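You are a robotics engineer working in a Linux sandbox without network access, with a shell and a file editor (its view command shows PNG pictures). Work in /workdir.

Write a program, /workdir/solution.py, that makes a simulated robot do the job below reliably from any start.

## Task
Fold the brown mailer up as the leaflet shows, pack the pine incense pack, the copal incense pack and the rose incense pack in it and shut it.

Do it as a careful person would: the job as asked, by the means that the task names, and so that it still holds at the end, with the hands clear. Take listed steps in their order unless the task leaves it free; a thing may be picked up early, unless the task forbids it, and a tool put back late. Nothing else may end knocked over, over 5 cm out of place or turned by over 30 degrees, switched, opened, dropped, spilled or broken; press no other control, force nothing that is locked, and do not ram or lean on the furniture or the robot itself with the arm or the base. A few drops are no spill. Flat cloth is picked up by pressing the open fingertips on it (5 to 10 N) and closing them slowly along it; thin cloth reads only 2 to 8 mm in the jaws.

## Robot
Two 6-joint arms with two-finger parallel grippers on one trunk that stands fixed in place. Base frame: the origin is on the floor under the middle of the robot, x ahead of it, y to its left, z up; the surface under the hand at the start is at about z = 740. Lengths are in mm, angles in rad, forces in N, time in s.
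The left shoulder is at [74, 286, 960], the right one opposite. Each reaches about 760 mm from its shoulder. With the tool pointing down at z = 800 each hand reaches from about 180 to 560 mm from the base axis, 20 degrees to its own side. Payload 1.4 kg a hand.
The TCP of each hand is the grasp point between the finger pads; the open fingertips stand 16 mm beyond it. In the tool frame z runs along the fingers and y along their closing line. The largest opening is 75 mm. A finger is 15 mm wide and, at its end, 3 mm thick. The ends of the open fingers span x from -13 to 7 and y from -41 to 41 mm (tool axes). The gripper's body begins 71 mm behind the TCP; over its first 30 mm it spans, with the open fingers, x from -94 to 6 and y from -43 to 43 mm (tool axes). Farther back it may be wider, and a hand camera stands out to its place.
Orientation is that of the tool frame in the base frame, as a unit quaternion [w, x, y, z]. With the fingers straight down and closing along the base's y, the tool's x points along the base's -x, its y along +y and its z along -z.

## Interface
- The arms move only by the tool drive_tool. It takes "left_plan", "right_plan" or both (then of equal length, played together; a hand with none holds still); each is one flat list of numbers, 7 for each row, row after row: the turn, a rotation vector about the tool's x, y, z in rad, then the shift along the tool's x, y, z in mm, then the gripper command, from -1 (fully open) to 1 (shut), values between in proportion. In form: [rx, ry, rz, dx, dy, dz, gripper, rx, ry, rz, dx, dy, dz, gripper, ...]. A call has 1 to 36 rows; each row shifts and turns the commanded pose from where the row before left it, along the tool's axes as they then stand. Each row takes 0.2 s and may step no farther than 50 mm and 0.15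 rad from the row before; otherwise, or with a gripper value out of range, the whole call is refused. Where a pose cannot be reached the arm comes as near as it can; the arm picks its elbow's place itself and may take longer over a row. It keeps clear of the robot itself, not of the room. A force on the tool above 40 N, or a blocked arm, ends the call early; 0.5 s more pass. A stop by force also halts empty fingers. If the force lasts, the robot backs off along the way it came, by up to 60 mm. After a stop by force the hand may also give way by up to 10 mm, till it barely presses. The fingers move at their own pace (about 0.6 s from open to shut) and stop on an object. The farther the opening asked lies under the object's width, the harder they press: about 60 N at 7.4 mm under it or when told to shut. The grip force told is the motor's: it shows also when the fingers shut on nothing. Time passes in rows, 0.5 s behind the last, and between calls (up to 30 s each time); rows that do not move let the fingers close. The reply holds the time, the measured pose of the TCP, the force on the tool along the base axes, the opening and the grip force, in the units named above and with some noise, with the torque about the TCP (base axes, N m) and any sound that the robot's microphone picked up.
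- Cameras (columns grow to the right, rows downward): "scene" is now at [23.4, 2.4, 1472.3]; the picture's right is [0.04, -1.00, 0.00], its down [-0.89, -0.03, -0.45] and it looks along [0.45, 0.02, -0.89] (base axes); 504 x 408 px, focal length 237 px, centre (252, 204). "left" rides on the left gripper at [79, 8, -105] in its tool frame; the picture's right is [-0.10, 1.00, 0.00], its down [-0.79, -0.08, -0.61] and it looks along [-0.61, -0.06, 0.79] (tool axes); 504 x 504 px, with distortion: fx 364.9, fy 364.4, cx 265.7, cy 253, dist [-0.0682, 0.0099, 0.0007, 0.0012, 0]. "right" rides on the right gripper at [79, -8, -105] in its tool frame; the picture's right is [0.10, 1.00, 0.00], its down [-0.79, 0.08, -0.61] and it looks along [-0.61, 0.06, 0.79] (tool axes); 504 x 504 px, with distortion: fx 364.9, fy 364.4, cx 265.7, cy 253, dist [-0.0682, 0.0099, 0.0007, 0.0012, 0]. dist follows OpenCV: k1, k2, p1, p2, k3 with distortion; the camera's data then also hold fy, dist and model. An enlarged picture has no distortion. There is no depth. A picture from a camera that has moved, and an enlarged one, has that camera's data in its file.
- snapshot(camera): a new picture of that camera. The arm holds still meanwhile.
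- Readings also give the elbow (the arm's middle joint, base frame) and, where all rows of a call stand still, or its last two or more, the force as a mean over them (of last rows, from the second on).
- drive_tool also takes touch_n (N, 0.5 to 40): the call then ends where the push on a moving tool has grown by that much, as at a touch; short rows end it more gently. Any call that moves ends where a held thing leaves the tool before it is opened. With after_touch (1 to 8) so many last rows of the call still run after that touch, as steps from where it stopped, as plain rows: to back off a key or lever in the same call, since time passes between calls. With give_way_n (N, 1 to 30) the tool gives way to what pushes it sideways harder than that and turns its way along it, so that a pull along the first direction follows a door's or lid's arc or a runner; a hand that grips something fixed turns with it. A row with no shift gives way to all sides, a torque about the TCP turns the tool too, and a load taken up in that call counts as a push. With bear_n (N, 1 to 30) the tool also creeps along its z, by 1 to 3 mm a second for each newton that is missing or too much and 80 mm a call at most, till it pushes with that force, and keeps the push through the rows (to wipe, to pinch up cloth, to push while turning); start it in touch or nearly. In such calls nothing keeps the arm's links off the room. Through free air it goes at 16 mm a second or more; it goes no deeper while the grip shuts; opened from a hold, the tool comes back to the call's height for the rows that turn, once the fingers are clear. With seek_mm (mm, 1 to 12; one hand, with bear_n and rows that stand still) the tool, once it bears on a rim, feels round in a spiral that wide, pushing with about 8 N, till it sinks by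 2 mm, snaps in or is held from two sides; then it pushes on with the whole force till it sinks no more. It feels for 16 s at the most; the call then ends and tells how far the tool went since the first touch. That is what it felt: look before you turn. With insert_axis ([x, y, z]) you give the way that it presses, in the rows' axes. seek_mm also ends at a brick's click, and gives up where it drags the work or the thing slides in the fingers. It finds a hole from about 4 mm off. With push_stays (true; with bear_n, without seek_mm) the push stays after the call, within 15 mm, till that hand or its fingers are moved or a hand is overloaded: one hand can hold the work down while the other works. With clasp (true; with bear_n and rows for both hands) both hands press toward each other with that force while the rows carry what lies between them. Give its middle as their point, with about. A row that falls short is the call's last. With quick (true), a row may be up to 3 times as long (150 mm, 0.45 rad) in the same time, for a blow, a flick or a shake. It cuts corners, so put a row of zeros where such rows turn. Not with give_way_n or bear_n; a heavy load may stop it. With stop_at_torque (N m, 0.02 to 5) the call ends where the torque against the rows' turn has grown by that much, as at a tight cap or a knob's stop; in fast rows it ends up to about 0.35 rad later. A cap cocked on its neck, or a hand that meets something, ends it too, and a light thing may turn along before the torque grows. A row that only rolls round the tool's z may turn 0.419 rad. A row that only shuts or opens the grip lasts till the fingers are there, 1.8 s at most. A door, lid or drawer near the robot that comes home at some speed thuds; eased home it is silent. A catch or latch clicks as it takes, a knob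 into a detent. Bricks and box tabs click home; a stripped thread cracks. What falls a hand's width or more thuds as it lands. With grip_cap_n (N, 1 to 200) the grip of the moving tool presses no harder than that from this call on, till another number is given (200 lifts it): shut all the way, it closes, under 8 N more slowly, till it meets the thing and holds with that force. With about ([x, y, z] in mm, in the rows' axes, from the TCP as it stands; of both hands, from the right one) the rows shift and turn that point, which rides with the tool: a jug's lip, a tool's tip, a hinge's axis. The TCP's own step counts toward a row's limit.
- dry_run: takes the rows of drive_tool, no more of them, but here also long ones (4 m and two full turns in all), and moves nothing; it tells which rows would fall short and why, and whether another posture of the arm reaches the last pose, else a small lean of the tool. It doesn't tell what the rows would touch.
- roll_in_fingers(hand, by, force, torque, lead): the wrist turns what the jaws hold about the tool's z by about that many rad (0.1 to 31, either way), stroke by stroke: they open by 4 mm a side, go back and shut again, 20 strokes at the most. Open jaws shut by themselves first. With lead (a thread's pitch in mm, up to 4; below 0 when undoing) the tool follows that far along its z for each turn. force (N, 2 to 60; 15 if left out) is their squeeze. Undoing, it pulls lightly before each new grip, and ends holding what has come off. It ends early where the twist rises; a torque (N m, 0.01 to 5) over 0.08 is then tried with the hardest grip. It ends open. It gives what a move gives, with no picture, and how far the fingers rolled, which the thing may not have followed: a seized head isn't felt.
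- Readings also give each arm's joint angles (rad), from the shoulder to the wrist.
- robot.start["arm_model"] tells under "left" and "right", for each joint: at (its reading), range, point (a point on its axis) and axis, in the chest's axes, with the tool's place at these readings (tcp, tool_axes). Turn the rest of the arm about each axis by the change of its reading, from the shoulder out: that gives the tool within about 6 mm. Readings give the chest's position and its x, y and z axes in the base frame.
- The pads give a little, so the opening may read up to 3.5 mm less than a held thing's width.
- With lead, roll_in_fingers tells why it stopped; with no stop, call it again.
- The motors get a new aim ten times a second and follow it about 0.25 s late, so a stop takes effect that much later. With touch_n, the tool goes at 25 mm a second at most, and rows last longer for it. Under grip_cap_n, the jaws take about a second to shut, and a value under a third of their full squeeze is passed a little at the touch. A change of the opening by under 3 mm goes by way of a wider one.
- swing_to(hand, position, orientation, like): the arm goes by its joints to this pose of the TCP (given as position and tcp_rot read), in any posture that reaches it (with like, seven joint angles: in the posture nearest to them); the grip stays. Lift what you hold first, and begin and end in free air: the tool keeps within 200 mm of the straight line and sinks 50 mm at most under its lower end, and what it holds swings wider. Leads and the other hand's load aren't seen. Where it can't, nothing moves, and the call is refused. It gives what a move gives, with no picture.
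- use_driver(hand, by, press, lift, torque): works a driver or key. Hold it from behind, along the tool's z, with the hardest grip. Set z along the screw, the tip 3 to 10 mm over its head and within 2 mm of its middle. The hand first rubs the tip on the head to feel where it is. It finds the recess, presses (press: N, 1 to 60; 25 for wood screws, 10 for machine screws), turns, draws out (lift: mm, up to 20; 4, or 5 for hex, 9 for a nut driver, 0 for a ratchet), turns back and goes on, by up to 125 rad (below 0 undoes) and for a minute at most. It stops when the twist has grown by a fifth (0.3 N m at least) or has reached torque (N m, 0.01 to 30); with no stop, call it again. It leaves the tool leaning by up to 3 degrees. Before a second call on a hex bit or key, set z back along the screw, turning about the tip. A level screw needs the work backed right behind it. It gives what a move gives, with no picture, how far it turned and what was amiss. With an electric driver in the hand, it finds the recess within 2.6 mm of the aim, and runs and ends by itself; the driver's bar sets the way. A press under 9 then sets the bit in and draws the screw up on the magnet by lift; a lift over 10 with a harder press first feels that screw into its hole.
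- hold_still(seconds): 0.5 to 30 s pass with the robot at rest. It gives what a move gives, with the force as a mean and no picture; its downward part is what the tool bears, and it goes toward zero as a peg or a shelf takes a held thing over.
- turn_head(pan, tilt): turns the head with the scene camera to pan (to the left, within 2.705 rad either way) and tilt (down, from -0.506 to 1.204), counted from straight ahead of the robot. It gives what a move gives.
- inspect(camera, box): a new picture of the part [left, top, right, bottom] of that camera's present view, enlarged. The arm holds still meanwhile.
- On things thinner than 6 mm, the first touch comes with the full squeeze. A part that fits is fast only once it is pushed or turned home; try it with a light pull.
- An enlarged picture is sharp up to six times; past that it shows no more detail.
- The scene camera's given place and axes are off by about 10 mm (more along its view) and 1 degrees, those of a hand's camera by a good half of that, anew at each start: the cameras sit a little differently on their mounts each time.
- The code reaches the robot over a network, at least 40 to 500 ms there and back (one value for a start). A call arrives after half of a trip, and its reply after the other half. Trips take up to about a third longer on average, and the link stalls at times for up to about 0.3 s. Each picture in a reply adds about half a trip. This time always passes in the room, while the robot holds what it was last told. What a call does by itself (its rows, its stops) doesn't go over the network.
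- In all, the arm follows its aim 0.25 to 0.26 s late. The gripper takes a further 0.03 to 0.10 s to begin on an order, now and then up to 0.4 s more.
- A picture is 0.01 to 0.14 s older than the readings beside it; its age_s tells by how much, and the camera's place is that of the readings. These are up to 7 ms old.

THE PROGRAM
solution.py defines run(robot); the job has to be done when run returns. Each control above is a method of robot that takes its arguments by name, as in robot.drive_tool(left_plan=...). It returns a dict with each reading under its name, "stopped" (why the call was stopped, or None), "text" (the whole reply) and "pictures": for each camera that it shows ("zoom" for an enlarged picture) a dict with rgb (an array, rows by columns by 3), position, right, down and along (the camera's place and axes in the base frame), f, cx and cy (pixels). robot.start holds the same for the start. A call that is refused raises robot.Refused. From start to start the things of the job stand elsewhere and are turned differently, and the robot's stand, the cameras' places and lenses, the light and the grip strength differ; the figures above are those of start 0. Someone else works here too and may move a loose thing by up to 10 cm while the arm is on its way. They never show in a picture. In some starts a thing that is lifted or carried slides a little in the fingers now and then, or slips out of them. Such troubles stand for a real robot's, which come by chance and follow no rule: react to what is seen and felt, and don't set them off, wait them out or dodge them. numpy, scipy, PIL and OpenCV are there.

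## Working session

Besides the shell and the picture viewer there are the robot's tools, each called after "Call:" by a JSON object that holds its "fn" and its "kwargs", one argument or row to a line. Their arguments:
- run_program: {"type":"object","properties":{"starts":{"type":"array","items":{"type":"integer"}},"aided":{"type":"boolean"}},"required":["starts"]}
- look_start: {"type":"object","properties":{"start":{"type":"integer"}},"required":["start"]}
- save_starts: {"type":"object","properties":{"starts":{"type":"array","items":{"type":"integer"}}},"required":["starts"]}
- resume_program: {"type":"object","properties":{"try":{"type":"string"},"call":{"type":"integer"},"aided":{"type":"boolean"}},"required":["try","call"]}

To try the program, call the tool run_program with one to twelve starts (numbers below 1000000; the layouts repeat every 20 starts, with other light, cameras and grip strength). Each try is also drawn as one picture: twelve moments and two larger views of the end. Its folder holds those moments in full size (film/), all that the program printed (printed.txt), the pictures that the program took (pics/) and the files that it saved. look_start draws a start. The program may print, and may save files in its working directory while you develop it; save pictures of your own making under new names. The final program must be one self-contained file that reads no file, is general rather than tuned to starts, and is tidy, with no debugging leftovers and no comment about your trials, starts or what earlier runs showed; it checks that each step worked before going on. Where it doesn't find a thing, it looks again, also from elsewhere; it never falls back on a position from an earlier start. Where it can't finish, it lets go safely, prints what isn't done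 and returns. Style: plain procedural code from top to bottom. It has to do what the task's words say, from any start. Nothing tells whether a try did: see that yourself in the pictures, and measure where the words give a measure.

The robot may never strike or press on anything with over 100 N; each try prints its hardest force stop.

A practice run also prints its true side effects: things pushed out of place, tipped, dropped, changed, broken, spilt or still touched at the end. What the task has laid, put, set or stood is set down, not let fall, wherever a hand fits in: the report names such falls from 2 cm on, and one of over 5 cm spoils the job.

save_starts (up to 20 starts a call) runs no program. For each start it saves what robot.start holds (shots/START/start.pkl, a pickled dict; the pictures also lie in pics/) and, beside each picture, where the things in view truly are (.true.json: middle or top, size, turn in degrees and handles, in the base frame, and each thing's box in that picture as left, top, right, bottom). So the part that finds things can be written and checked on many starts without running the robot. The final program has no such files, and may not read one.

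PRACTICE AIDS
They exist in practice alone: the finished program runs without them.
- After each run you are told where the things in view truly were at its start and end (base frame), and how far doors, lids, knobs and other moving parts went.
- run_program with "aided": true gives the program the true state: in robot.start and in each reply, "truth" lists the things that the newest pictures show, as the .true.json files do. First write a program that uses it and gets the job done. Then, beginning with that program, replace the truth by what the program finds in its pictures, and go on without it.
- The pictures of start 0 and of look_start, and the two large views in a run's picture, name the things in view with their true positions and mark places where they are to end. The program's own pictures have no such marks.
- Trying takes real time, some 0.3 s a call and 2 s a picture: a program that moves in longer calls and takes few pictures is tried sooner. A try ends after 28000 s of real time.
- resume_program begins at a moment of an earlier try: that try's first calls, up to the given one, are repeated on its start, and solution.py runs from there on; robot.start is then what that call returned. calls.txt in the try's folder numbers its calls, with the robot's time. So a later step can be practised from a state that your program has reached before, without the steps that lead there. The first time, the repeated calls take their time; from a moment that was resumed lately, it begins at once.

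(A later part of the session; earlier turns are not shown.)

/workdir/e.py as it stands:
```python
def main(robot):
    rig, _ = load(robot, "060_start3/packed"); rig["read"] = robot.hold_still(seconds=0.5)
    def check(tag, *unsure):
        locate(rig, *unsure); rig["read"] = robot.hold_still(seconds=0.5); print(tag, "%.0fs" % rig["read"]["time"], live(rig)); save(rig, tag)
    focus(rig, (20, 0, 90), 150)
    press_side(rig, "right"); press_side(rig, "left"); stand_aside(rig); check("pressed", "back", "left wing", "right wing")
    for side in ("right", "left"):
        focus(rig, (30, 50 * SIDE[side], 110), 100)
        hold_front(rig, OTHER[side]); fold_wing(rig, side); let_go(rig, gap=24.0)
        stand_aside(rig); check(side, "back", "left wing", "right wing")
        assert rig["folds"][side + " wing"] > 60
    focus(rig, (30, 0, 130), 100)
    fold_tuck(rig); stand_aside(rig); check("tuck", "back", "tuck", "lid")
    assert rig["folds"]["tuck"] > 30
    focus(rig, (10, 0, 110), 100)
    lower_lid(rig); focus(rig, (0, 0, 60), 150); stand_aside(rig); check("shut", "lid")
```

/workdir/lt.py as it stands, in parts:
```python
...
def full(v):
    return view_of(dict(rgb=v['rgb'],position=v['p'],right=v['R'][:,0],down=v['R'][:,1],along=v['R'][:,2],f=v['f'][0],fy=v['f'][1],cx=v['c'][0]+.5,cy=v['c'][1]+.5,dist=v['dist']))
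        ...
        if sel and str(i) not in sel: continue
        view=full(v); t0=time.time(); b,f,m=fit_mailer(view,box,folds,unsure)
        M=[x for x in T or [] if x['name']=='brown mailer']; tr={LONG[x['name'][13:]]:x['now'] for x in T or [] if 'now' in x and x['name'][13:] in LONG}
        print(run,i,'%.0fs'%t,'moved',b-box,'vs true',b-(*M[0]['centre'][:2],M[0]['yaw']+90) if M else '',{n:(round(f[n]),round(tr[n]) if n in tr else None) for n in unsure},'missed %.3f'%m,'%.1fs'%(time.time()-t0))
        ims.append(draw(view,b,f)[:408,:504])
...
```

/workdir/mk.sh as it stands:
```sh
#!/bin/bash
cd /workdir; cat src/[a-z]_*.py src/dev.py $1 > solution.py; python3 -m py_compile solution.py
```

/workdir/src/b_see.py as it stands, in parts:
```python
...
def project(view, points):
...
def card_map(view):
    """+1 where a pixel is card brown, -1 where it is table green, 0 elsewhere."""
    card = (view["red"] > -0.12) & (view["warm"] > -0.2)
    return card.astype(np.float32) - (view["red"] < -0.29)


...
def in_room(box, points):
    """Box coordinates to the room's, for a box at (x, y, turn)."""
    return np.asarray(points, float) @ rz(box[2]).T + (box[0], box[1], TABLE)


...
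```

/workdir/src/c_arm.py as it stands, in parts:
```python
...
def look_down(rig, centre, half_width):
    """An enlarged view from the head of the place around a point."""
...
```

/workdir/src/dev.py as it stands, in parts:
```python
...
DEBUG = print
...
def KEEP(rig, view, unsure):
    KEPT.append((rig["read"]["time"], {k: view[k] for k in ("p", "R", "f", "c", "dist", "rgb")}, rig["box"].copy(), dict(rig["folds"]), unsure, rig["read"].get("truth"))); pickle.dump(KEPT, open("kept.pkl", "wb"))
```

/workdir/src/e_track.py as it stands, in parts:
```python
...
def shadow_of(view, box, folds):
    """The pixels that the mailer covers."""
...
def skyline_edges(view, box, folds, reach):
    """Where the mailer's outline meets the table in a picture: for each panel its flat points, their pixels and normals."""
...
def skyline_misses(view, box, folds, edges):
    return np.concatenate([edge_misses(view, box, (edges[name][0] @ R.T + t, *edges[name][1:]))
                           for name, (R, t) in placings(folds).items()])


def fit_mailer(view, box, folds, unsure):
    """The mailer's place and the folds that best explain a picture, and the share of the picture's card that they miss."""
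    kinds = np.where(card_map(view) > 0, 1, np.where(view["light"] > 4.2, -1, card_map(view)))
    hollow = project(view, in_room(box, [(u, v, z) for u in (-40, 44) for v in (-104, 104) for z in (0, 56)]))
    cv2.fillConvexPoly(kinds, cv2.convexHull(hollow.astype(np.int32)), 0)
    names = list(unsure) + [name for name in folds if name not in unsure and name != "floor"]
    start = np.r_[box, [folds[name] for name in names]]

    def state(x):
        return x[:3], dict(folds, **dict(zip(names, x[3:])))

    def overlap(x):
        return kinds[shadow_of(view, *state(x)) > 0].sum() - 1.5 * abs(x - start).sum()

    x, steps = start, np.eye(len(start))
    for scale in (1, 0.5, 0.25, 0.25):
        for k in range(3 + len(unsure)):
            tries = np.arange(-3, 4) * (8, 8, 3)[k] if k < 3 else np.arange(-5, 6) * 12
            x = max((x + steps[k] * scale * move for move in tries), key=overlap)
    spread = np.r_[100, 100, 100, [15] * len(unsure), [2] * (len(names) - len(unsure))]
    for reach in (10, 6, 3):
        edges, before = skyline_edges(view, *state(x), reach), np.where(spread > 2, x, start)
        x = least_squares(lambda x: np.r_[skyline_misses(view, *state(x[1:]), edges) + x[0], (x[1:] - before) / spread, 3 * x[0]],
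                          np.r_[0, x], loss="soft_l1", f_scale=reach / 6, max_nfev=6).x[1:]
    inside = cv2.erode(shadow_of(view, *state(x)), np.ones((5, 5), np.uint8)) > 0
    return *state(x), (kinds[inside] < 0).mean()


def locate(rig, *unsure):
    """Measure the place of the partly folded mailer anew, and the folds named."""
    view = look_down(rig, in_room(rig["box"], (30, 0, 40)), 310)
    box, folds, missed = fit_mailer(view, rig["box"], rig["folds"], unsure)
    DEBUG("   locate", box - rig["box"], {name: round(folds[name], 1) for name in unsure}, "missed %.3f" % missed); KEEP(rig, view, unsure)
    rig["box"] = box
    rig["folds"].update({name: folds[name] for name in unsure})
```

View /workdir/pics/a.png

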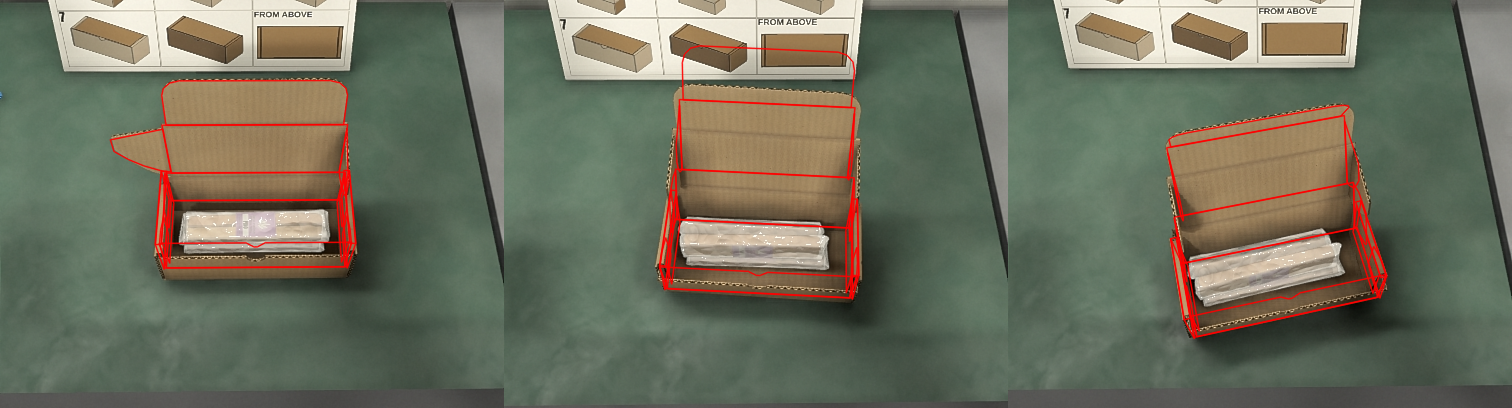

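```bash
cd /workdir && python3 - <<'EOF'
s=open('src/e_track.py').read()
a=s.index('def fit_mailer')
s=s[:a]+'''def fit_mailer(view, box, folds, unsure):
    """The mailer's place and the folds that best explain a picture, and the share of the picture's card that they miss."""
    kinds = np.where(card_map(view) > 0, 1, np.where(view["light"] > 4.2, -1, card_map(view)))
    hollow = project(view, in_room(box, [(u, v, z) for u in (-40, 44) for v in (-104, 104) for z in (0, 56)]))
    hollow = cv2.fillConvexPoly(np.zeros(kinds.shape, np.uint8), cv2.convexHull(hollow.astype(np.int32)), 1) > 0
    kinds[hollow & (view["red"] > -0.29)] = 1
    names = list(unsure) + [name for name in folds if name not in unsure and name != "floor"]
    start = np.r_[box, [folds[name] for name in names]]
    spread = np.r_[100, 100, 100, [15] * len(unsure), [2] * (len(names) - len(unsure))]

    def state(x):
        return x[:3], dict(folds, **dict(zip(names, x[3:])))

    def overlap(x):
        return kinds[shadow_of(view, *state(x)) > 0].sum() - 1.5 * abs(x - start).sum() - 3 * (((x - start) / spread) ** 2).sum()

    def search(x, order):
        for scale in (1, 0.5, 0.25):
            for k in order:
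                tries = np.arange(-3, 4) * (8, 8, 3)[k] if k < 3 else np.arange(-5, 6) * 12
                x = max((x + np.eye(len(x))[k] * scale * move for move in tries), key=overlap)
        return x

    def refine(x):
        for reach in (16, 8, 3):
            edges, before = skyline_edges(view, *state(x), reach), np.where(spread > 2, x, start)
            x = least_squares(lambda x: np.r_[skyline_misses(view, *state(x[1:]), edges) + x[0], (x[1:] - before) / spread, 3 * x[0]],
                              np.r_[0, x], loss="soft_l1", f_scale=reach / 6, max_nfev=6).x[1:]
        return x

    hinges = list(range(3, 3 + len(unsure)))
    x = max(refine(search(start, hinges)), refine(search(start, [0, 1, 2] + hinges)), key=overlap)
    x = max(x, refine(search(x, hinges + [0, 1, 2])), key=overlap)
    inside = cv2.erode(shadow_of(view, *state(x)), np.ones((5, 5), np.uint8)) > 0
    return *state(x), (kinds[inside] < 0).mean()


def locate(rig, *unsure):
    """Measure the place of the partly folded mailer anew, and the folds named."""
    view = look_down(rig, in_room(rig["box"], (30, 0, 40)), 310)
    box, folds, missed = fit_mailer(view, rig["box"], rig["folds"], unsure)
    DEBUG("   locate", box - rig["box"], {name: round(folds[name]) for name in (*unsure, "back", "lid")}, "missed %.3f" % missed); KEEP(rig, view, unsure)
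    rig["box"] = box
    rig["folds"].update({name: folds[name] for name in (*unsure, "back", "lid")})
'''
open('src/e_track.py','w').write(s)
s=open('lt.py').read()
s=s.replace("view=full(v); t0","unsure=tuple(n for n in unsure if not (n in ('back','lid') and folds['back']>70)); view=full(v); t0").replace("for n in unsure},","for n in (*unsure,'back','lid')},")
open('lt.py','w').write(s)
EOF
./mk.sh e.py; (python3 lt.py 047_start3 049_start3 056_start3 059_start3 > /tmp/a.txt & python3 lt.py 060_start3 062_start3 063_start3 > /tmp/b.txt; wait); cat /tmp/a.txt /tmp/b.txt | sed 's/_start3//'
```

```text
047 0 24s moved [-0.7 -1.1  0.1] vs true [9.1 0.6 0.1] {'right inner': (17, 20), 'back': (0, None), 'lid': (1, None)} missed 0.000 1.8s
047 1 49s moved [-0.1  1.9 -0.1] vs true [8.9 0.5 1. ] {'left inner': (14, 18), 'back': (0, None), 'lid': (1, None)} missed 0.000 1.8s
047 2 74s moved [-3.3 -0.4 -0.2] vs true [8.6 1.1 0.8] {'front': (16, None), 'back': (1, None), 'lid': (0, None)} missed 0.000 1.8s
047 3 112s moved [-3.9 -2.8  0.2] vs true [8.8 0.3 1. ] {'back': (56, None), 'lid': (-3, None), 'tuck': (8, None), 'front': (13, None)} missed 0.000 2.4s
049 0 129s moved [-3.2  0.5 -2.3] vs true [8.8 0.6 0.3] {'back': (53, None), 'lid': (-1, None)} missed 0.000 1.5s
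049 1 206s moved [0.  3.2 0.2] vs true [8.8 0.7 0.6] {'front': (51, None), 'back': (51, None), 'lid': (-3, None)} missed 0.000 2.0s
049 2 258s moved [ 0.8 -0.6  0. ] vs true [9.6 0.1 0.6] {'front': (49, None), 'back': (52, None), 'lid': (-2, None)} missed 0.000 2.1s
056 0 327s moved [-1.   0.2  0.9] vs true [8.9 1.1 0.9] {'back': (78, None), 'lid': (-1, None)} missed 0.000 1.3s
059 0 377s moved [-4.6 -1.8 -0.4] vs true [8.7 0.9 0.9] {'back': (89, None), 'lid': (1, 0)} missed 0.001 1.5s
059 1 401s moved [ 1.4 -2.1 -0.1] vs true [ 8.6 -0.   0.9] {'back': (90, None), 'lid': (-2, 0)} missed 0.000 1.5s
059 2 425s moved [ 0.9 -0.3  0.3] vs true [9.1 0.  1.1] {'back': (90, None), 'lid': (-3, 0)} missed 0.000 1.4s
059 3 452s moved [ 0.3 -0.5  0.2] vs true [8.9 0.7 0.9] {'back': (90, None), 'lid': (-1, None)} missed 0.000 1.4s
059 4 478s moved [-108.5  -74.1  -11.3] vs true [ 36.4 121.5   3.6] {'back': (91, 91), 'lid': (0, 0)} missed 0.587 0.9s
060 0 481s moved [ 0. -0. -0.] vs true [8.9 0.6 0.9] {'back': (91, None), 'lid': (-1, None)} missed 0.000 1.3s
060 1 511s moved [ 0.7 -0.2 -0.3] vs true [10.5  1.4 -0.4] {'right wing': (85, 82), 'back': (85, None), 'lid': (-3, None)} missed 0.000 1.5s
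060 2 539s moved [3.1 0.1 0.2] vs true [9.4 0.7 1.2] {'left wing': (90, -7), 'back': (86, None), 'lid': (-3, None)} missed 0.001 1.5s
060 3 563s moved [ -4.1 -21.7  -3.6] vs true [9.2 0.9 0.4] {'tuck': (1, None), 'back': (83, None), 'lid': (-2, None)} missed 0.004 1.6s
060 4 594s moved [ 8.   4.  -0.8] vs true [ 109.3 -328.1  -40.3] {'back': (89, 82), 'lid': (88, 0)} missed 0.325 0.6s
062 0 505s moved [ 0.2 -0.  -0. ] vs true [8.  0.6 0.9] {'left wing': (-9, -8), 'right wing': (-1, 0), 'back': (90, None), 'lid': (-1, None)} missed 0.000 1.8s
062 1 534s moved [ 0.  -0.3  0.1] vs true [ 9.   1.3 -0. ] {'left wing': (-10, -8), 'right wing': (87, 85), 'back': (85, None), 'lid': (-3, None)} missed 0.000 1.7s
062 2 564s moved [ 1.6 -0.5  0.1] vs true [8.4 0.7 0.8] {'left wing': (74, 73), 'right wing': (87, 85), 'back': (85, None), 'lid': (-5, None)} missed 0.000 1.9s
062 3 590s moved [-7.9  1.6 -5.6] vs true [8.5 1.3 0.3] {'tuck': (44, None), 'back': (88, None), 'lid': (4, None)} missed 0.000 1.4s
062 4 621s moved [-3.6 -1.1  1.8] vs true [46.1 -5.   1. ] {'back': (84, None), 'lid': (88, None)} missed 0.062 1.3s
063 0 505s moved [ 0.2 -0.   0. ] vs true [7.9 0.6 0.9] {'left wing': (-9, -8), 'right wing': (0, 0), 'back': (90, None), 'lid': (-1, None)} missed 0.000 1.9s
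063 1 535s moved [ 0.9 -0.5 -0.1] vs true [9.9 0.1 0.8] {'left wing': (-9, -8), 'right wing': (94, 90), 'back': (86, None), 'lid': (-4, None)} missed 0.000 1.8s
063 2 565s moved [-23.5  -2.3  -4.4] vs true [8.5 0.6 0.1] {'left wing': (92, None), 'right wing': (92, 90), 'back': (84, None), 'lid': (-5, None)} missed 0.000 1.7s
063 3 592s moved [-48.9 -18.   15.2] vs true [10.6  0.5  0.2] {'back': (61, None), 'tuck': (59, None), 'lid': (-3, None)} missed 0.075 1.8s
063 4 622s moved [-17.9 -10.2  -0.2] vs true [11.6 -6.9  1.6] {'lid': (-5, None), 'back': (57, None)} missed 0.000 1.3s
```

```bash
cd /workdir && python3 - <<'EOF'
s=open('src/e_track.py').read()
s=s.replace("tries = np.arange(-3, 4) * (8, 8, 3)[k] if k < 3 else np.arange(-5, 6) * 12","tries = np.arange(-3, 4) * (8, 8, 3)[k] if k < 3 else np.arange(-3, 4) * 12 if scale < 1 else np.r_[0, np.arange(-6, 115, 12) - x[k]]")
open('src/e_track.py','w').write(s)
s=open('e.py').read()
s=s.replace('"back", ','').replace('"tuck", "lid")','"tuck")')
s=s.replace('def check(tag, *unsure):','def check(tag, *unsure):').replace('check("tuck")','check("tuck", "tuck")')
open('e.py','w').write(s)
EOF
./mk.sh e.py; cat e.py; python3 lt.py 060_start3:2 047_start3:3 062_start3:3
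```

```text
def main(robot):
    rig, _ = load(robot, "060_start3/packed"); rig["read"] = robot.hold_still(seconds=0.5)
    def check(tag, *unsure):
        locate(rig, *unsure); rig["read"] = robot.hold_still(seconds=0.5); print(tag, "%.0fs" % rig["read"]["time"], live(rig)); save(rig, tag)
    focus(rig, (20, 0, 90), 150)
    press_side(rig, "right"); press_side(rig, "left"); stand_aside(rig); check("pressed", "left wing", "right wing")
    for side in ("right", "left"):
        focus(rig, (30, 50 * SIDE[side], 110), 100)
        hold_front(rig, OTHER[side]); fold_wing(rig, side); let_go(rig, gap=24.0)
        stand_aside(rig); check(side, "left wing", "right wing")
        assert rig["folds"][side + " wing"] > 60
    focus(rig, (30, 0, 130), 100)
    fold_tuck(rig); stand_aside(rig); check("tuck", "tuck")
    assert rig["folds"]["tuck"] > 30
    focus(rig, (10, 0, 110), 100)
    lower_lid(rig); focus(rig, (0, 0, 60), 150); stand_aside(rig); check("shut", "lid")
060_start3 2 539s moved [ 2. -0. -0.] vs true [8.2 0.5 1. ] {'left wing': (-7, -7), 'back': (83, None), 'lid': (0, None)} missed 0.000 1.3s
047_start3 3 112s moved [-3.9 -2.8  0.2] vs true [8.8 0.2 1. ] {'back': (56, None), 'lid': (-3, None), 'tuck': (7, None), 'front': (13, None)} missed 0.000 1.9s
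062_start3 3 590s moved [-8.   1.4 -5.5] vs true [8.4 1.1 0.3] {'tuck': (65, None), 'back': (88, None), 'lid': (4, None)} missed 0.000 1.2s
```

Call:
{"fn": "resume_program", "kwargs": {
  "try": "060_start3",
  "call": 302,
  "aided": true
}}

```text
start 3: the program ran to its end; ended at 626 s after 87 calls; force stops 0; side effects: none; picture: runs/064_start3/film.png
truly, at the start (base frame, mm): brown mailer middle [362.0, -10.0, 741.0], turned -93.0 degrees; pine incense pack middle [450.0, 313.0, 748.0], turned -72.0 degrees; brown mailer inside top [366.0, -10.0, 743.0], turned -93.0 degrees; copal incense pack middle [530.0, -226.0, 748.0], turned -79.0 degrees; rose incense pack middle [392.0, -311.0, 748.0], turned -89.0 degrees; brown mailer right inner wall middle [352.0, -236.0, 741.0], turned to -0.0 degrees (shut 90.0, open 0.0); brown mailer right wall top middle [353.0, -198.0, 741.0], turned to -0.0 degrees (shut 90.0, open 0.0); brown mailer right outer wall middle [355.0, -159.0, 741.0], turned to -0.0 degrees (shut 90.0, open 0.0); brown mailer right back ear middle [437.0, -145.0, 741.0], turned to 0.0 degrees (shut 90.0, open 0.0); brown mailer right front ear middle [275.0, -137.0, 741.0], turned to -0.0 degrees (shut 90.0, open 0.0); brown mailer right lid wing middle [519.0, -145.0, 741.0], turned to 0.0 degrees (shut 90.0, open 0.0); mould wall middle [377.0, -455.0, 763.0], turned -90.0 degrees; blue t-shirt middle [489.0, 640.0, 742.0], its own corners (two of the hem, then the upper outer ends) [[229.0, 822.0, 742.0], [229.0, 458.0, 743.0], [616.0, 365.0, 743.0], [616.0, 915.0, 743.0]], the middle of its top edge [713.0, 640.0, 742.0], 100% lying open; mould wall middle [346.0, -455.0, 763.0], turned -90.0 degrees;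 mould wall middle [408.0, -455.0, 763.0], turned -90.0 degrees; mould wall middle [315.0, -455.0, 763.0], turned -90.0 degrees
truly, at the end (base frame, mm): brown mailer middle [324.0, -6.0, 741.0], turned -96.0 degrees; pine incense pack middle [328.0, -7.0, 783.0], turned 176.0 degrees; brown mailer inside top [328.0, -7.0, 743.0], turned -96.0 degrees; copal incense pack middle [335.0, -2.0, 767.0], turned 175.0 degrees; rose incense pack middle [331.0, -4.0, 751.0], turned 174.0 degrees; mould wall middle [315.0, -455.0, 763.0], turned -90.0 degrees; mould wall middle [346.0, -455.0, 763.0], turned -90.0 degrees; mould wall middle [377.0, -455.0, 763.0], turned -90.0 degrees; mould wall middle [408.0, -455.0, 763.0], turned -90.0 degrees; rammer middle [446.0, -455.0, 771.0], turned -90.0 degrees; parts rack middle [420.0, -455.0, 749.0], turned -90.0 degrees; brown mailer right lid wing middle [330.0, -110.0, 855.0], turned to 89.6 degrees (shut 90.0, open 0.0); rammer middle [486.0, -455.0, 771.0], turned -90.0 degrees; brown mailer right wall top middle [312.0, -116.0, 813.0], turned to 84.6 degrees (shut 90.0, open 0.0); brown mailer left lid wing middle [352.0, 93.0, 855.0], turned to 89.7 degrees (shut 90.0, open 0.0); brown mailer left wall top middle [336.0, 103.0, 813.0], turned to 87.7 degrees (shut 90.0, open 0.0)
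truly, parts that move: brown mailer right inner wall turns from 90 (shut) to 0 (open) degrees: -0 at the start, -0 to 102.5 on the way, 94.8 at the end; brown mailer right wall top turns from 90 (shut) to 0 (open) degrees: -0 at the start, -0 to 86.7 on the way, 84.6 at the end; brown mailer right outer wall turns from 90 (shut) to 0 (open) degrees: -0 at the start, -0 to 89.9 on the way, 89.6 at the end; brown mailer right back ear turns from 90 (shut) to 0 (open) degrees: 0 at the start, 0 to 0 on the way, 0 at the end; brown mailer right front ear turns from 90 (shut) to 0 (open) degrees: -0 at the start, -0 to 89.4 on the way, 89.4 at the end; brown mailer right lid wing turns from 90 (shut) to 0 (open) degrees: 0 at the start, 0 to 172 on the way, 89.6 at the end; brown mailer left lid wing turns from 90 (shut) to 0 (open) degrees: -8.3 at the start, -8.3 to 172 on the way, 89.7 at the end; brown mailer left wall top turns from 90 (shut) to 0 (open) degrees: 80.7 at the start, 80.7 to 89.7 on the way, 87.7 at the end
tilt 5
   locate [-7.   0.7 -6. ] {'tuck': 65, 'back': 89, 'lid': -3} missed 0.000
tuck 595s Lw=84.5 Lt=88.5 Rw=89.9 Rt=85.5 | 367 -3 741 yaw -95 tilt 0
focus | Lw=84.5 Lt=88.5 Rw=89.9 Rt=85.5 | 367 -3 741 yaw -95 tilt 0
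   cradle (8, 66) [-0.6 -2.  -4.7] 66.2 B=85.6 F=87.4 Lbe=89.4 Lfe=89.4 Li=90.9 Lw=84.5 Lo=89.6 Lt=88.5 LID=1.3 Rw=89.9 TUCK=45.1 | 367 -3 741 yaw -95 tilt 0
   cradle (12, 82) [ 1.4  0.  -0.2] 66.2 B=85.3 F=87.4 Lbe=89.4 Lfe=89.4 Li=90.9 Lw=91.1 Lo=89.6 Lt=88.5 LID=4.3 Rw=89.9 TUCK=50.1 | 367 -3 741 yaw -95 tilt 0
   cradle (14, 98) [8.4 2.9 6.6] 66.2 B=85.6 F=87.3 Lbe=89.4 Lfe=89.4 Li=90.9 Lw=100.9 Lo=89.6 Lt=88.5 LID=6.1 Rw=89.9 TUCK=45.6 | 367 -4 741 yaw -95 tilt 0
   cradle (18, 116) [19.5  3.2 24.7] 47.5 B=86.1 F=87.3 Lbe=89.4 Lfe=89.4 Li=91.0 Lw=101.1 Lo=89.6 Lt=88.5 LID=6.1 Rw=89.9 TUCK=45.2 | 367 -4 741 yaw -95 tilt 0
   cradle (27, 119) [28.3  3.1 33.7] 47.8 B=86.1 F=87.3 Lbe=89.4 Lfe=89.4 Li=91.0 Lw=100.8 Lo=89.6 Lt=88.5 LID=4.6 Rw=89.9 TUCK=45.2 | 367 -4 741 yaw -95 tilt 0
   cradle (36, 120) [34.7  2.9 41.3] 48.1 B=86.0 F=87.3 Lbe=89.4 Lfe=89.4 Li=91.0 Lw=90.0 Lo=89.6 Lt=88.5 LID=4.1 Rw=89.9 TUCK=45.2 | 367 -4 741 yaw -95 tilt 0
   cradle (45, 120) [38.6  3.5 48.3] 49.7 B=86.0 F=87.3 Lbe=89.4 Lfe=89.4 Li=91.0 Lw=90.0 Lo=89.6 Lt=88.5 LID=4.3 Rw=89.9 TUCK=45.2 | 367 -4 741 yaw -95 tilt 0
   cradle (53, 119) [30.6  4.5 41.4] 49.4 B=88.5 F=87.3 Lbe=89.4 Lfe=89.4 Li=91.3 Lw=89.9 Lo=89.6 Lt=88.1 LID=11.9 Rw=89.8 TUCK=44.5 | 366 -3 741 yaw -95 tilt 0
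   cradle (60, 115) [31.5  4.  44. ] 48.3 B=88.6 F=87.3 Lbe=89.4 Lfe=89.4 Li=91.3 Lw=89.9 Lo=89.6 Lt=88.1 LID=15.1 Rw=89.8 TUCK=44.5 | 366 -3 741 yaw -95 tilt 0
   lid 62 [31.   3.7 40.5] B=90.3 F=87.3 Lbe=89.4 Lfe=89.4 Li=91.4 Lw=89.9 Lo=89.6 Lt=88.1 LID=13.2 Rw=89.8 TUCK=41.2 | 366 -3 741 yaw -95 tilt 0
   lid 75 [39.1  4.8 46.7] B=90.3 F=87.3 Lbe=89.4 Lfe=89.4 Li=91.4 Lw=89.9 Lo=89.6 Lt=88.1 LID=8.1 Rw=89.8 TUCK=34.7 | 366 -3 741 yaw -95 tilt 0
   lid 84 [50.   4.5 51.2] B=90.2 F=87.3 Lbe=89.4 Lfe=89.4 Li=91.4 Lw=89.9 Lo=89.6 Lt=88.1 LID=3.0 Rw=89.8 TUCK=34.0 | 366 -3 742 yaw -95 tilt 0
   lid 90 [62.3  4.5 52.4] B=90.1 F=87.2 Lbe=89.4 Lfe=89.4 Li=91.4 Lw=89.9 Lo=89.6 Lt=88.0 LID=3.0 Rw=89.8 TUCK=37.7 | 366 -3 744 yaw -95 tilt 4
focus | B=91.1 F=87.2 Lbe=89.4 Lfe=89.4 Li=91.8 Lw=89.8 Lo=89.6 Lt=87.7 LID=3.0 Rw=89.8 TUCK=37.2 | 325 -4 742 yaw -96 tilt 0
   locate [-4.6 -7.9 -0.6] {'lid': 88, 'back': 84} missed 0.059
shut 626s Lw=89.7 Lt=87.7 Rw=89.6 Rt=84.6 | 324 -6 741 yaw -96 tilt 0
```

```bash
cd /workdir && wc -l src/*.py e.py && cat src/i_shut.py && cat e.py
```

```text
  140 src/a_math.py
  235 src/b_see.py
  261 src/c_arm.py
   83 src/d_cal.py
  114 src/dev.py
  106 src/e_track.py
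  401 src/f_fold.py
   59 src/g_packsee.py
   54 src/h_pack.py
  124 src/i_shut.py
   16 e.py
 1593 total


# ---------------------------------------------------------------- shutting the lid

def press_side(rig, side):
    """Shut fingertips press a side wall's top home again after the ears have lifted it."""
    def goal_at(press):
        return box_goal(rig, mirrored(side, (-8, 108.5, 74)), ry(-14) @ leaning(side, 3, 90, 90), 0.0, vec(0, 0, -press))

    travel(rig, **{side: lifted(goal_at(0), 90)})
    settle(rig, side)
    drive(rig, 70, pause=1, **{side: [goal_at(0), goal_at(26)]})
    DEBUG("   top", tip_in_box(rig, side), live(rig))
    drive(rig, 200, **{side: [goal_at(0), moved(rig, side, goal_at(0), (-10, 10, 30)), moved(rig, side, goal_at(0), (-30, 120, 40))]})


def hold_front(rig, hand):
    """Hold the tray by its front wall with a hand that leans to its own side."""
    def goal_at(inner, gap):
        return box_goal(rig, mirrored(hand, (inner - gap / 2, 40, CARD + 4)), ry(-2) @ leaning(hand, 22, 90, 90), gap)

    travel(rig, **{hand: lifted(goal_at(-36, 26.0), 100)})
    settle(rig, hand)
    drive(rig, 130, **{hand: [lifted(goal_at(-36, 26.0), 14)]})
    grip(rig, hand, 0.0)
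    rig["hold"] = hand, goal_at(-47.5, 0.0), 14
    drive(rig, 100, **{hand: [holding(rig, NO_FORCE)]})


def pushed_forward(rig, angle):
    """The folds as a push on a flap that has turned by this angle takes the play out of the back wall."""
    share = np.clip(angle / 60, 0, 1)
    return dict(rig["folds"], back=rig["folds"]["back"] + share * (88 - rig["folds"]["back"]), lid=rig["folds"]["lid"] + 3 * share)


def fold_wing(rig, side):
    """One fingertip sweeps the wing round; then the jaws pinch it towards the lid, so far that it stays square."""
    rest = rig["folds"][side + " wing"]

    def goal_at(angle, gap=75.0, clear=0.0):
        out = 2.5 + clear + 1.5 * (cos(angle) > 0)
        spot = 172, 102 + 47 * cos(angle) + out * sin(angle), CARD / 2 + 47 * sin(angle) - out * cos(angle) - gap / 2
        tip = on_panel(pushed_forward(rig, angle - rest), "lid", mirrored(side, spot))
        return box_goal(rig, tip, leaning(side, 72, 90, 90), gap)

    start = moved(rig, side, goal_at(min(rest, 80)), (20, 0, 0))
    travel(rig, **{side: moved(rig, side, start, (0, 50, 0))})
    settle(rig, side)
    drive(rig, 110, **{side: [start]})
    drive(rig, 90, **{side: [goal_at(angle, 75.0, -3) for angle in np.arange(rest, 121, 20)] + [goal_at(135, 52.0)]}); PEEK(rig, 0)
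    drive(rig, 50, **{side: [goal_at(148, 34.0), goal_at(165, 16.0)]})
    grip(rig, side, 0.0, 25)
    DEBUG("   wing", in_box(rig["box"], rig["goal"][side][0]) - tip_in_box(rig, side), rig["read"][side + "_opening"], live(rig))
    drive(rig, 140, cap=200, **{side: [goal_at(140, 50.0), goal_at(115), goal_at(90), moved(rig, side, goal_at(90), (0, 90, 0))]})
    rig["folds"][side + " wing"] = 88.0


def fold_tuck(rig, target=104):
    """Take the tuck flap by its side edge and turn it forwards."""
    rest = rig["folds"]["tuck"]

    def goal_at(angle, gap=0.0, out=0):
        R, t = placing(dict(pushed_forward(rig, angle - rest), tuck=angle), "tuck")
        axes = R @ rx(-7 * angle / target) @ rz(63 + 9 * angle / target) @ frame((-1, 0, 0), (0, -1, 0))
        return box_goal(rig, R @ (250, 66, CARD / 2) + t - out * axes[:, 2], axes, gap)

    travel(rig, left=goal_at(rest, 56.0, 110))
    drive(rig, 160, left=[goal_at(rest, 56.0, 55)])
    settle(rig, "left")
    drive(rig, 110, left=[goal_at(rest, 56.0)])
    DEBUG("   tuck", grip(rig, "left", 0.0), live(rig))
    for angles in np.array_split(np.linspace(rest, target, 9), 3):
        drive(rig, 80, pause=1, left=[goal_at(angle) for angle in angles])
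        DEBUG("   tuck", in_box(rig["box"], rig["goal"]["left"][0]) - tip_in_box(rig, "left"), rig["read"]["left_opening"], live(rig))
    after = max(rest, set_after(target - 5))
    drive(rig, 120, left=[goal_at(90), goal_at(70), goal_at(after)])
    grip(rig, "left", 36.0)
    drive(rig, 160, left=[goal_at(after, 36.0, 70)])
    rig["folds"]["tuck"] = after


def cradle_goal(rig, hand, lid, tuck, on_tuck, pitch, press, gap=None):
    """Jaws astride the ridge between lid and tuck flap, one fingertip on each."""
    folds, across = dict(rig["folds"], back=90.0, lid=lid, tuck=tuck), ry(-pitch)[:, 0]
    front = on_panel(folds, "tuck", (210.6 + on_tuck, 0, 0))
    face = panel_directions(folds, "lid")[1]
    gap = gap or (on_panel(folds, "lid", (160, 0, 0)) - front) @ face / (across @ face)
    return box_goal(rig, front + across * gap / 2, ry(-pitch) @ leaning(hand, 0, 90, 90), gap, vec(0, 0, -press))


def lid_goal(rig, hand, lid, radius, pitch, press):
    """Open jaws whose far fingertip bears on the lid at a radius from its crease."""
    touch = on_panel(dict(rig["folds"], back=90.0, lid=lid), "lid", (118.7 + radius, 0, 0))
    return box_goal(rig, touch - ry(-pitch)[:, 0] * 37.5, ry(-pitch) @ leaning(hand, 0, 90, 90), 75.0, vec(0, 0, -press))


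# The way down: the folds of lid and tuck flap, the near fingertip's distance from their crease, the hand's lean,
# its push and its opening (0: both fingertips touch).
CRADLE = ((8, 66, 52, 18, 2, 66.0), (12, 82, 53, 14, 4, 66.0), (14, 98, 52, 10, 4, 66.0), (18, 116, 50, 10, 5, 0),
          (27, 119, 50, 13, 6, 0), (36, 120, 50, 17, 6, 0), (45, 120, 49, 21, 5, 0), (53, 119, 46, 24, 5, 0), (60, 115, 41, 26, 5, 0))


def lower_lid(rig):
    """One hand's jaws bend the tuck flap in and bring the lid down, so that the flap goes in behind the front wall.

    The other hand guides the wing that stands farther out past its side wall."""
    guide = min(SIDE, key=lambda side: rig["folds"][side + " wing"])
    hand = OTHER[guide]

    def beside(out):
        return box_goal(rig, mirrored(guide, (14, out, 93)), leaning(guide, 68, 100, 90), 0.0)

    start = cradle_goal(rig, hand, 0, rig["folds"]["tuck"] - 12, 50, 22, 0, 66.0)
    travel(rig, **{hand: lifted(start, 240), guide: beside(150)})
    drive(rig, 120, **{hand: [start], guide: [beside(125)]})
    settle(rig, hand, guide)
    for step, out in zip(CRADLE, (116, 104, 97, 97, 99, 125, 150, 170, 190)):
        drive(rig, 60, **{hand: [cradle_goal(rig, hand, *step)], guide: [beside(out)]})
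        DEBUG("   cradle", step[:2], tip_in_box(rig, hand) - in_box(rig["box"], rig["goal"][hand][0]), rig["read"][hand + "_opening"], live(rig))
    for step in ((62, 46, 20, 5), (75, 48, 6, 7), (84, 52, -3, 10), (90, 56, -6, 14)):
        drive(rig, 60, **{hand: [lid_goal(rig, hand, *step)]})
        DEBUG("   lid", step[0], tip_in_box(rig, hand) - in_box(rig["box"], rig["goal"][hand][0]), live(rig))
    drive(rig, 100, **{hand: [lifted(rig["goal"][hand], 170)]})
    rig["folds"].update(lid=88.0, tuck=90.0)
def main(robot):
    rig, _ = load(robot, "060_start3/packed"); rig["read"] = robot.hold_still(seconds=0.5)
    def check(tag, *unsure):
        locate(rig, *unsure); rig["read"] = robot.hold_still(seconds=0.5); print(tag, "%.0fs" % rig["read"]["time"], live(rig)); save(rig, tag)
    focus(rig, (20, 0, 90), 150)
    press_side(rig, "right"); press_side(rig, "left"); stand_aside(rig); check("pressed", "left wing", "right wing")
    for side in ("right", "left"):
        focus(rig, (30, 50 * SIDE[side], 110), 100)
        hold_front(rig, OTHER[side]); fold_wing(rig, side); let_go(rig, gap=24.0)
        stand_aside(rig); check(side, "left wing", "right wing")
        assert rig["folds"][side + " wing"] > 60
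    focus(rig, (30, 0, 130), 100)
    fold_tuck(rig); stand_aside(rig); check("tuck", "tuck")
    assert rig["folds"]["tuck"] > 30
    focus(rig, (10, 0, 110), 100)
    lower_lid(rig); focus(rig, (0, 0, 60), 150); stand_aside(rig); check("shut", "lid")
```

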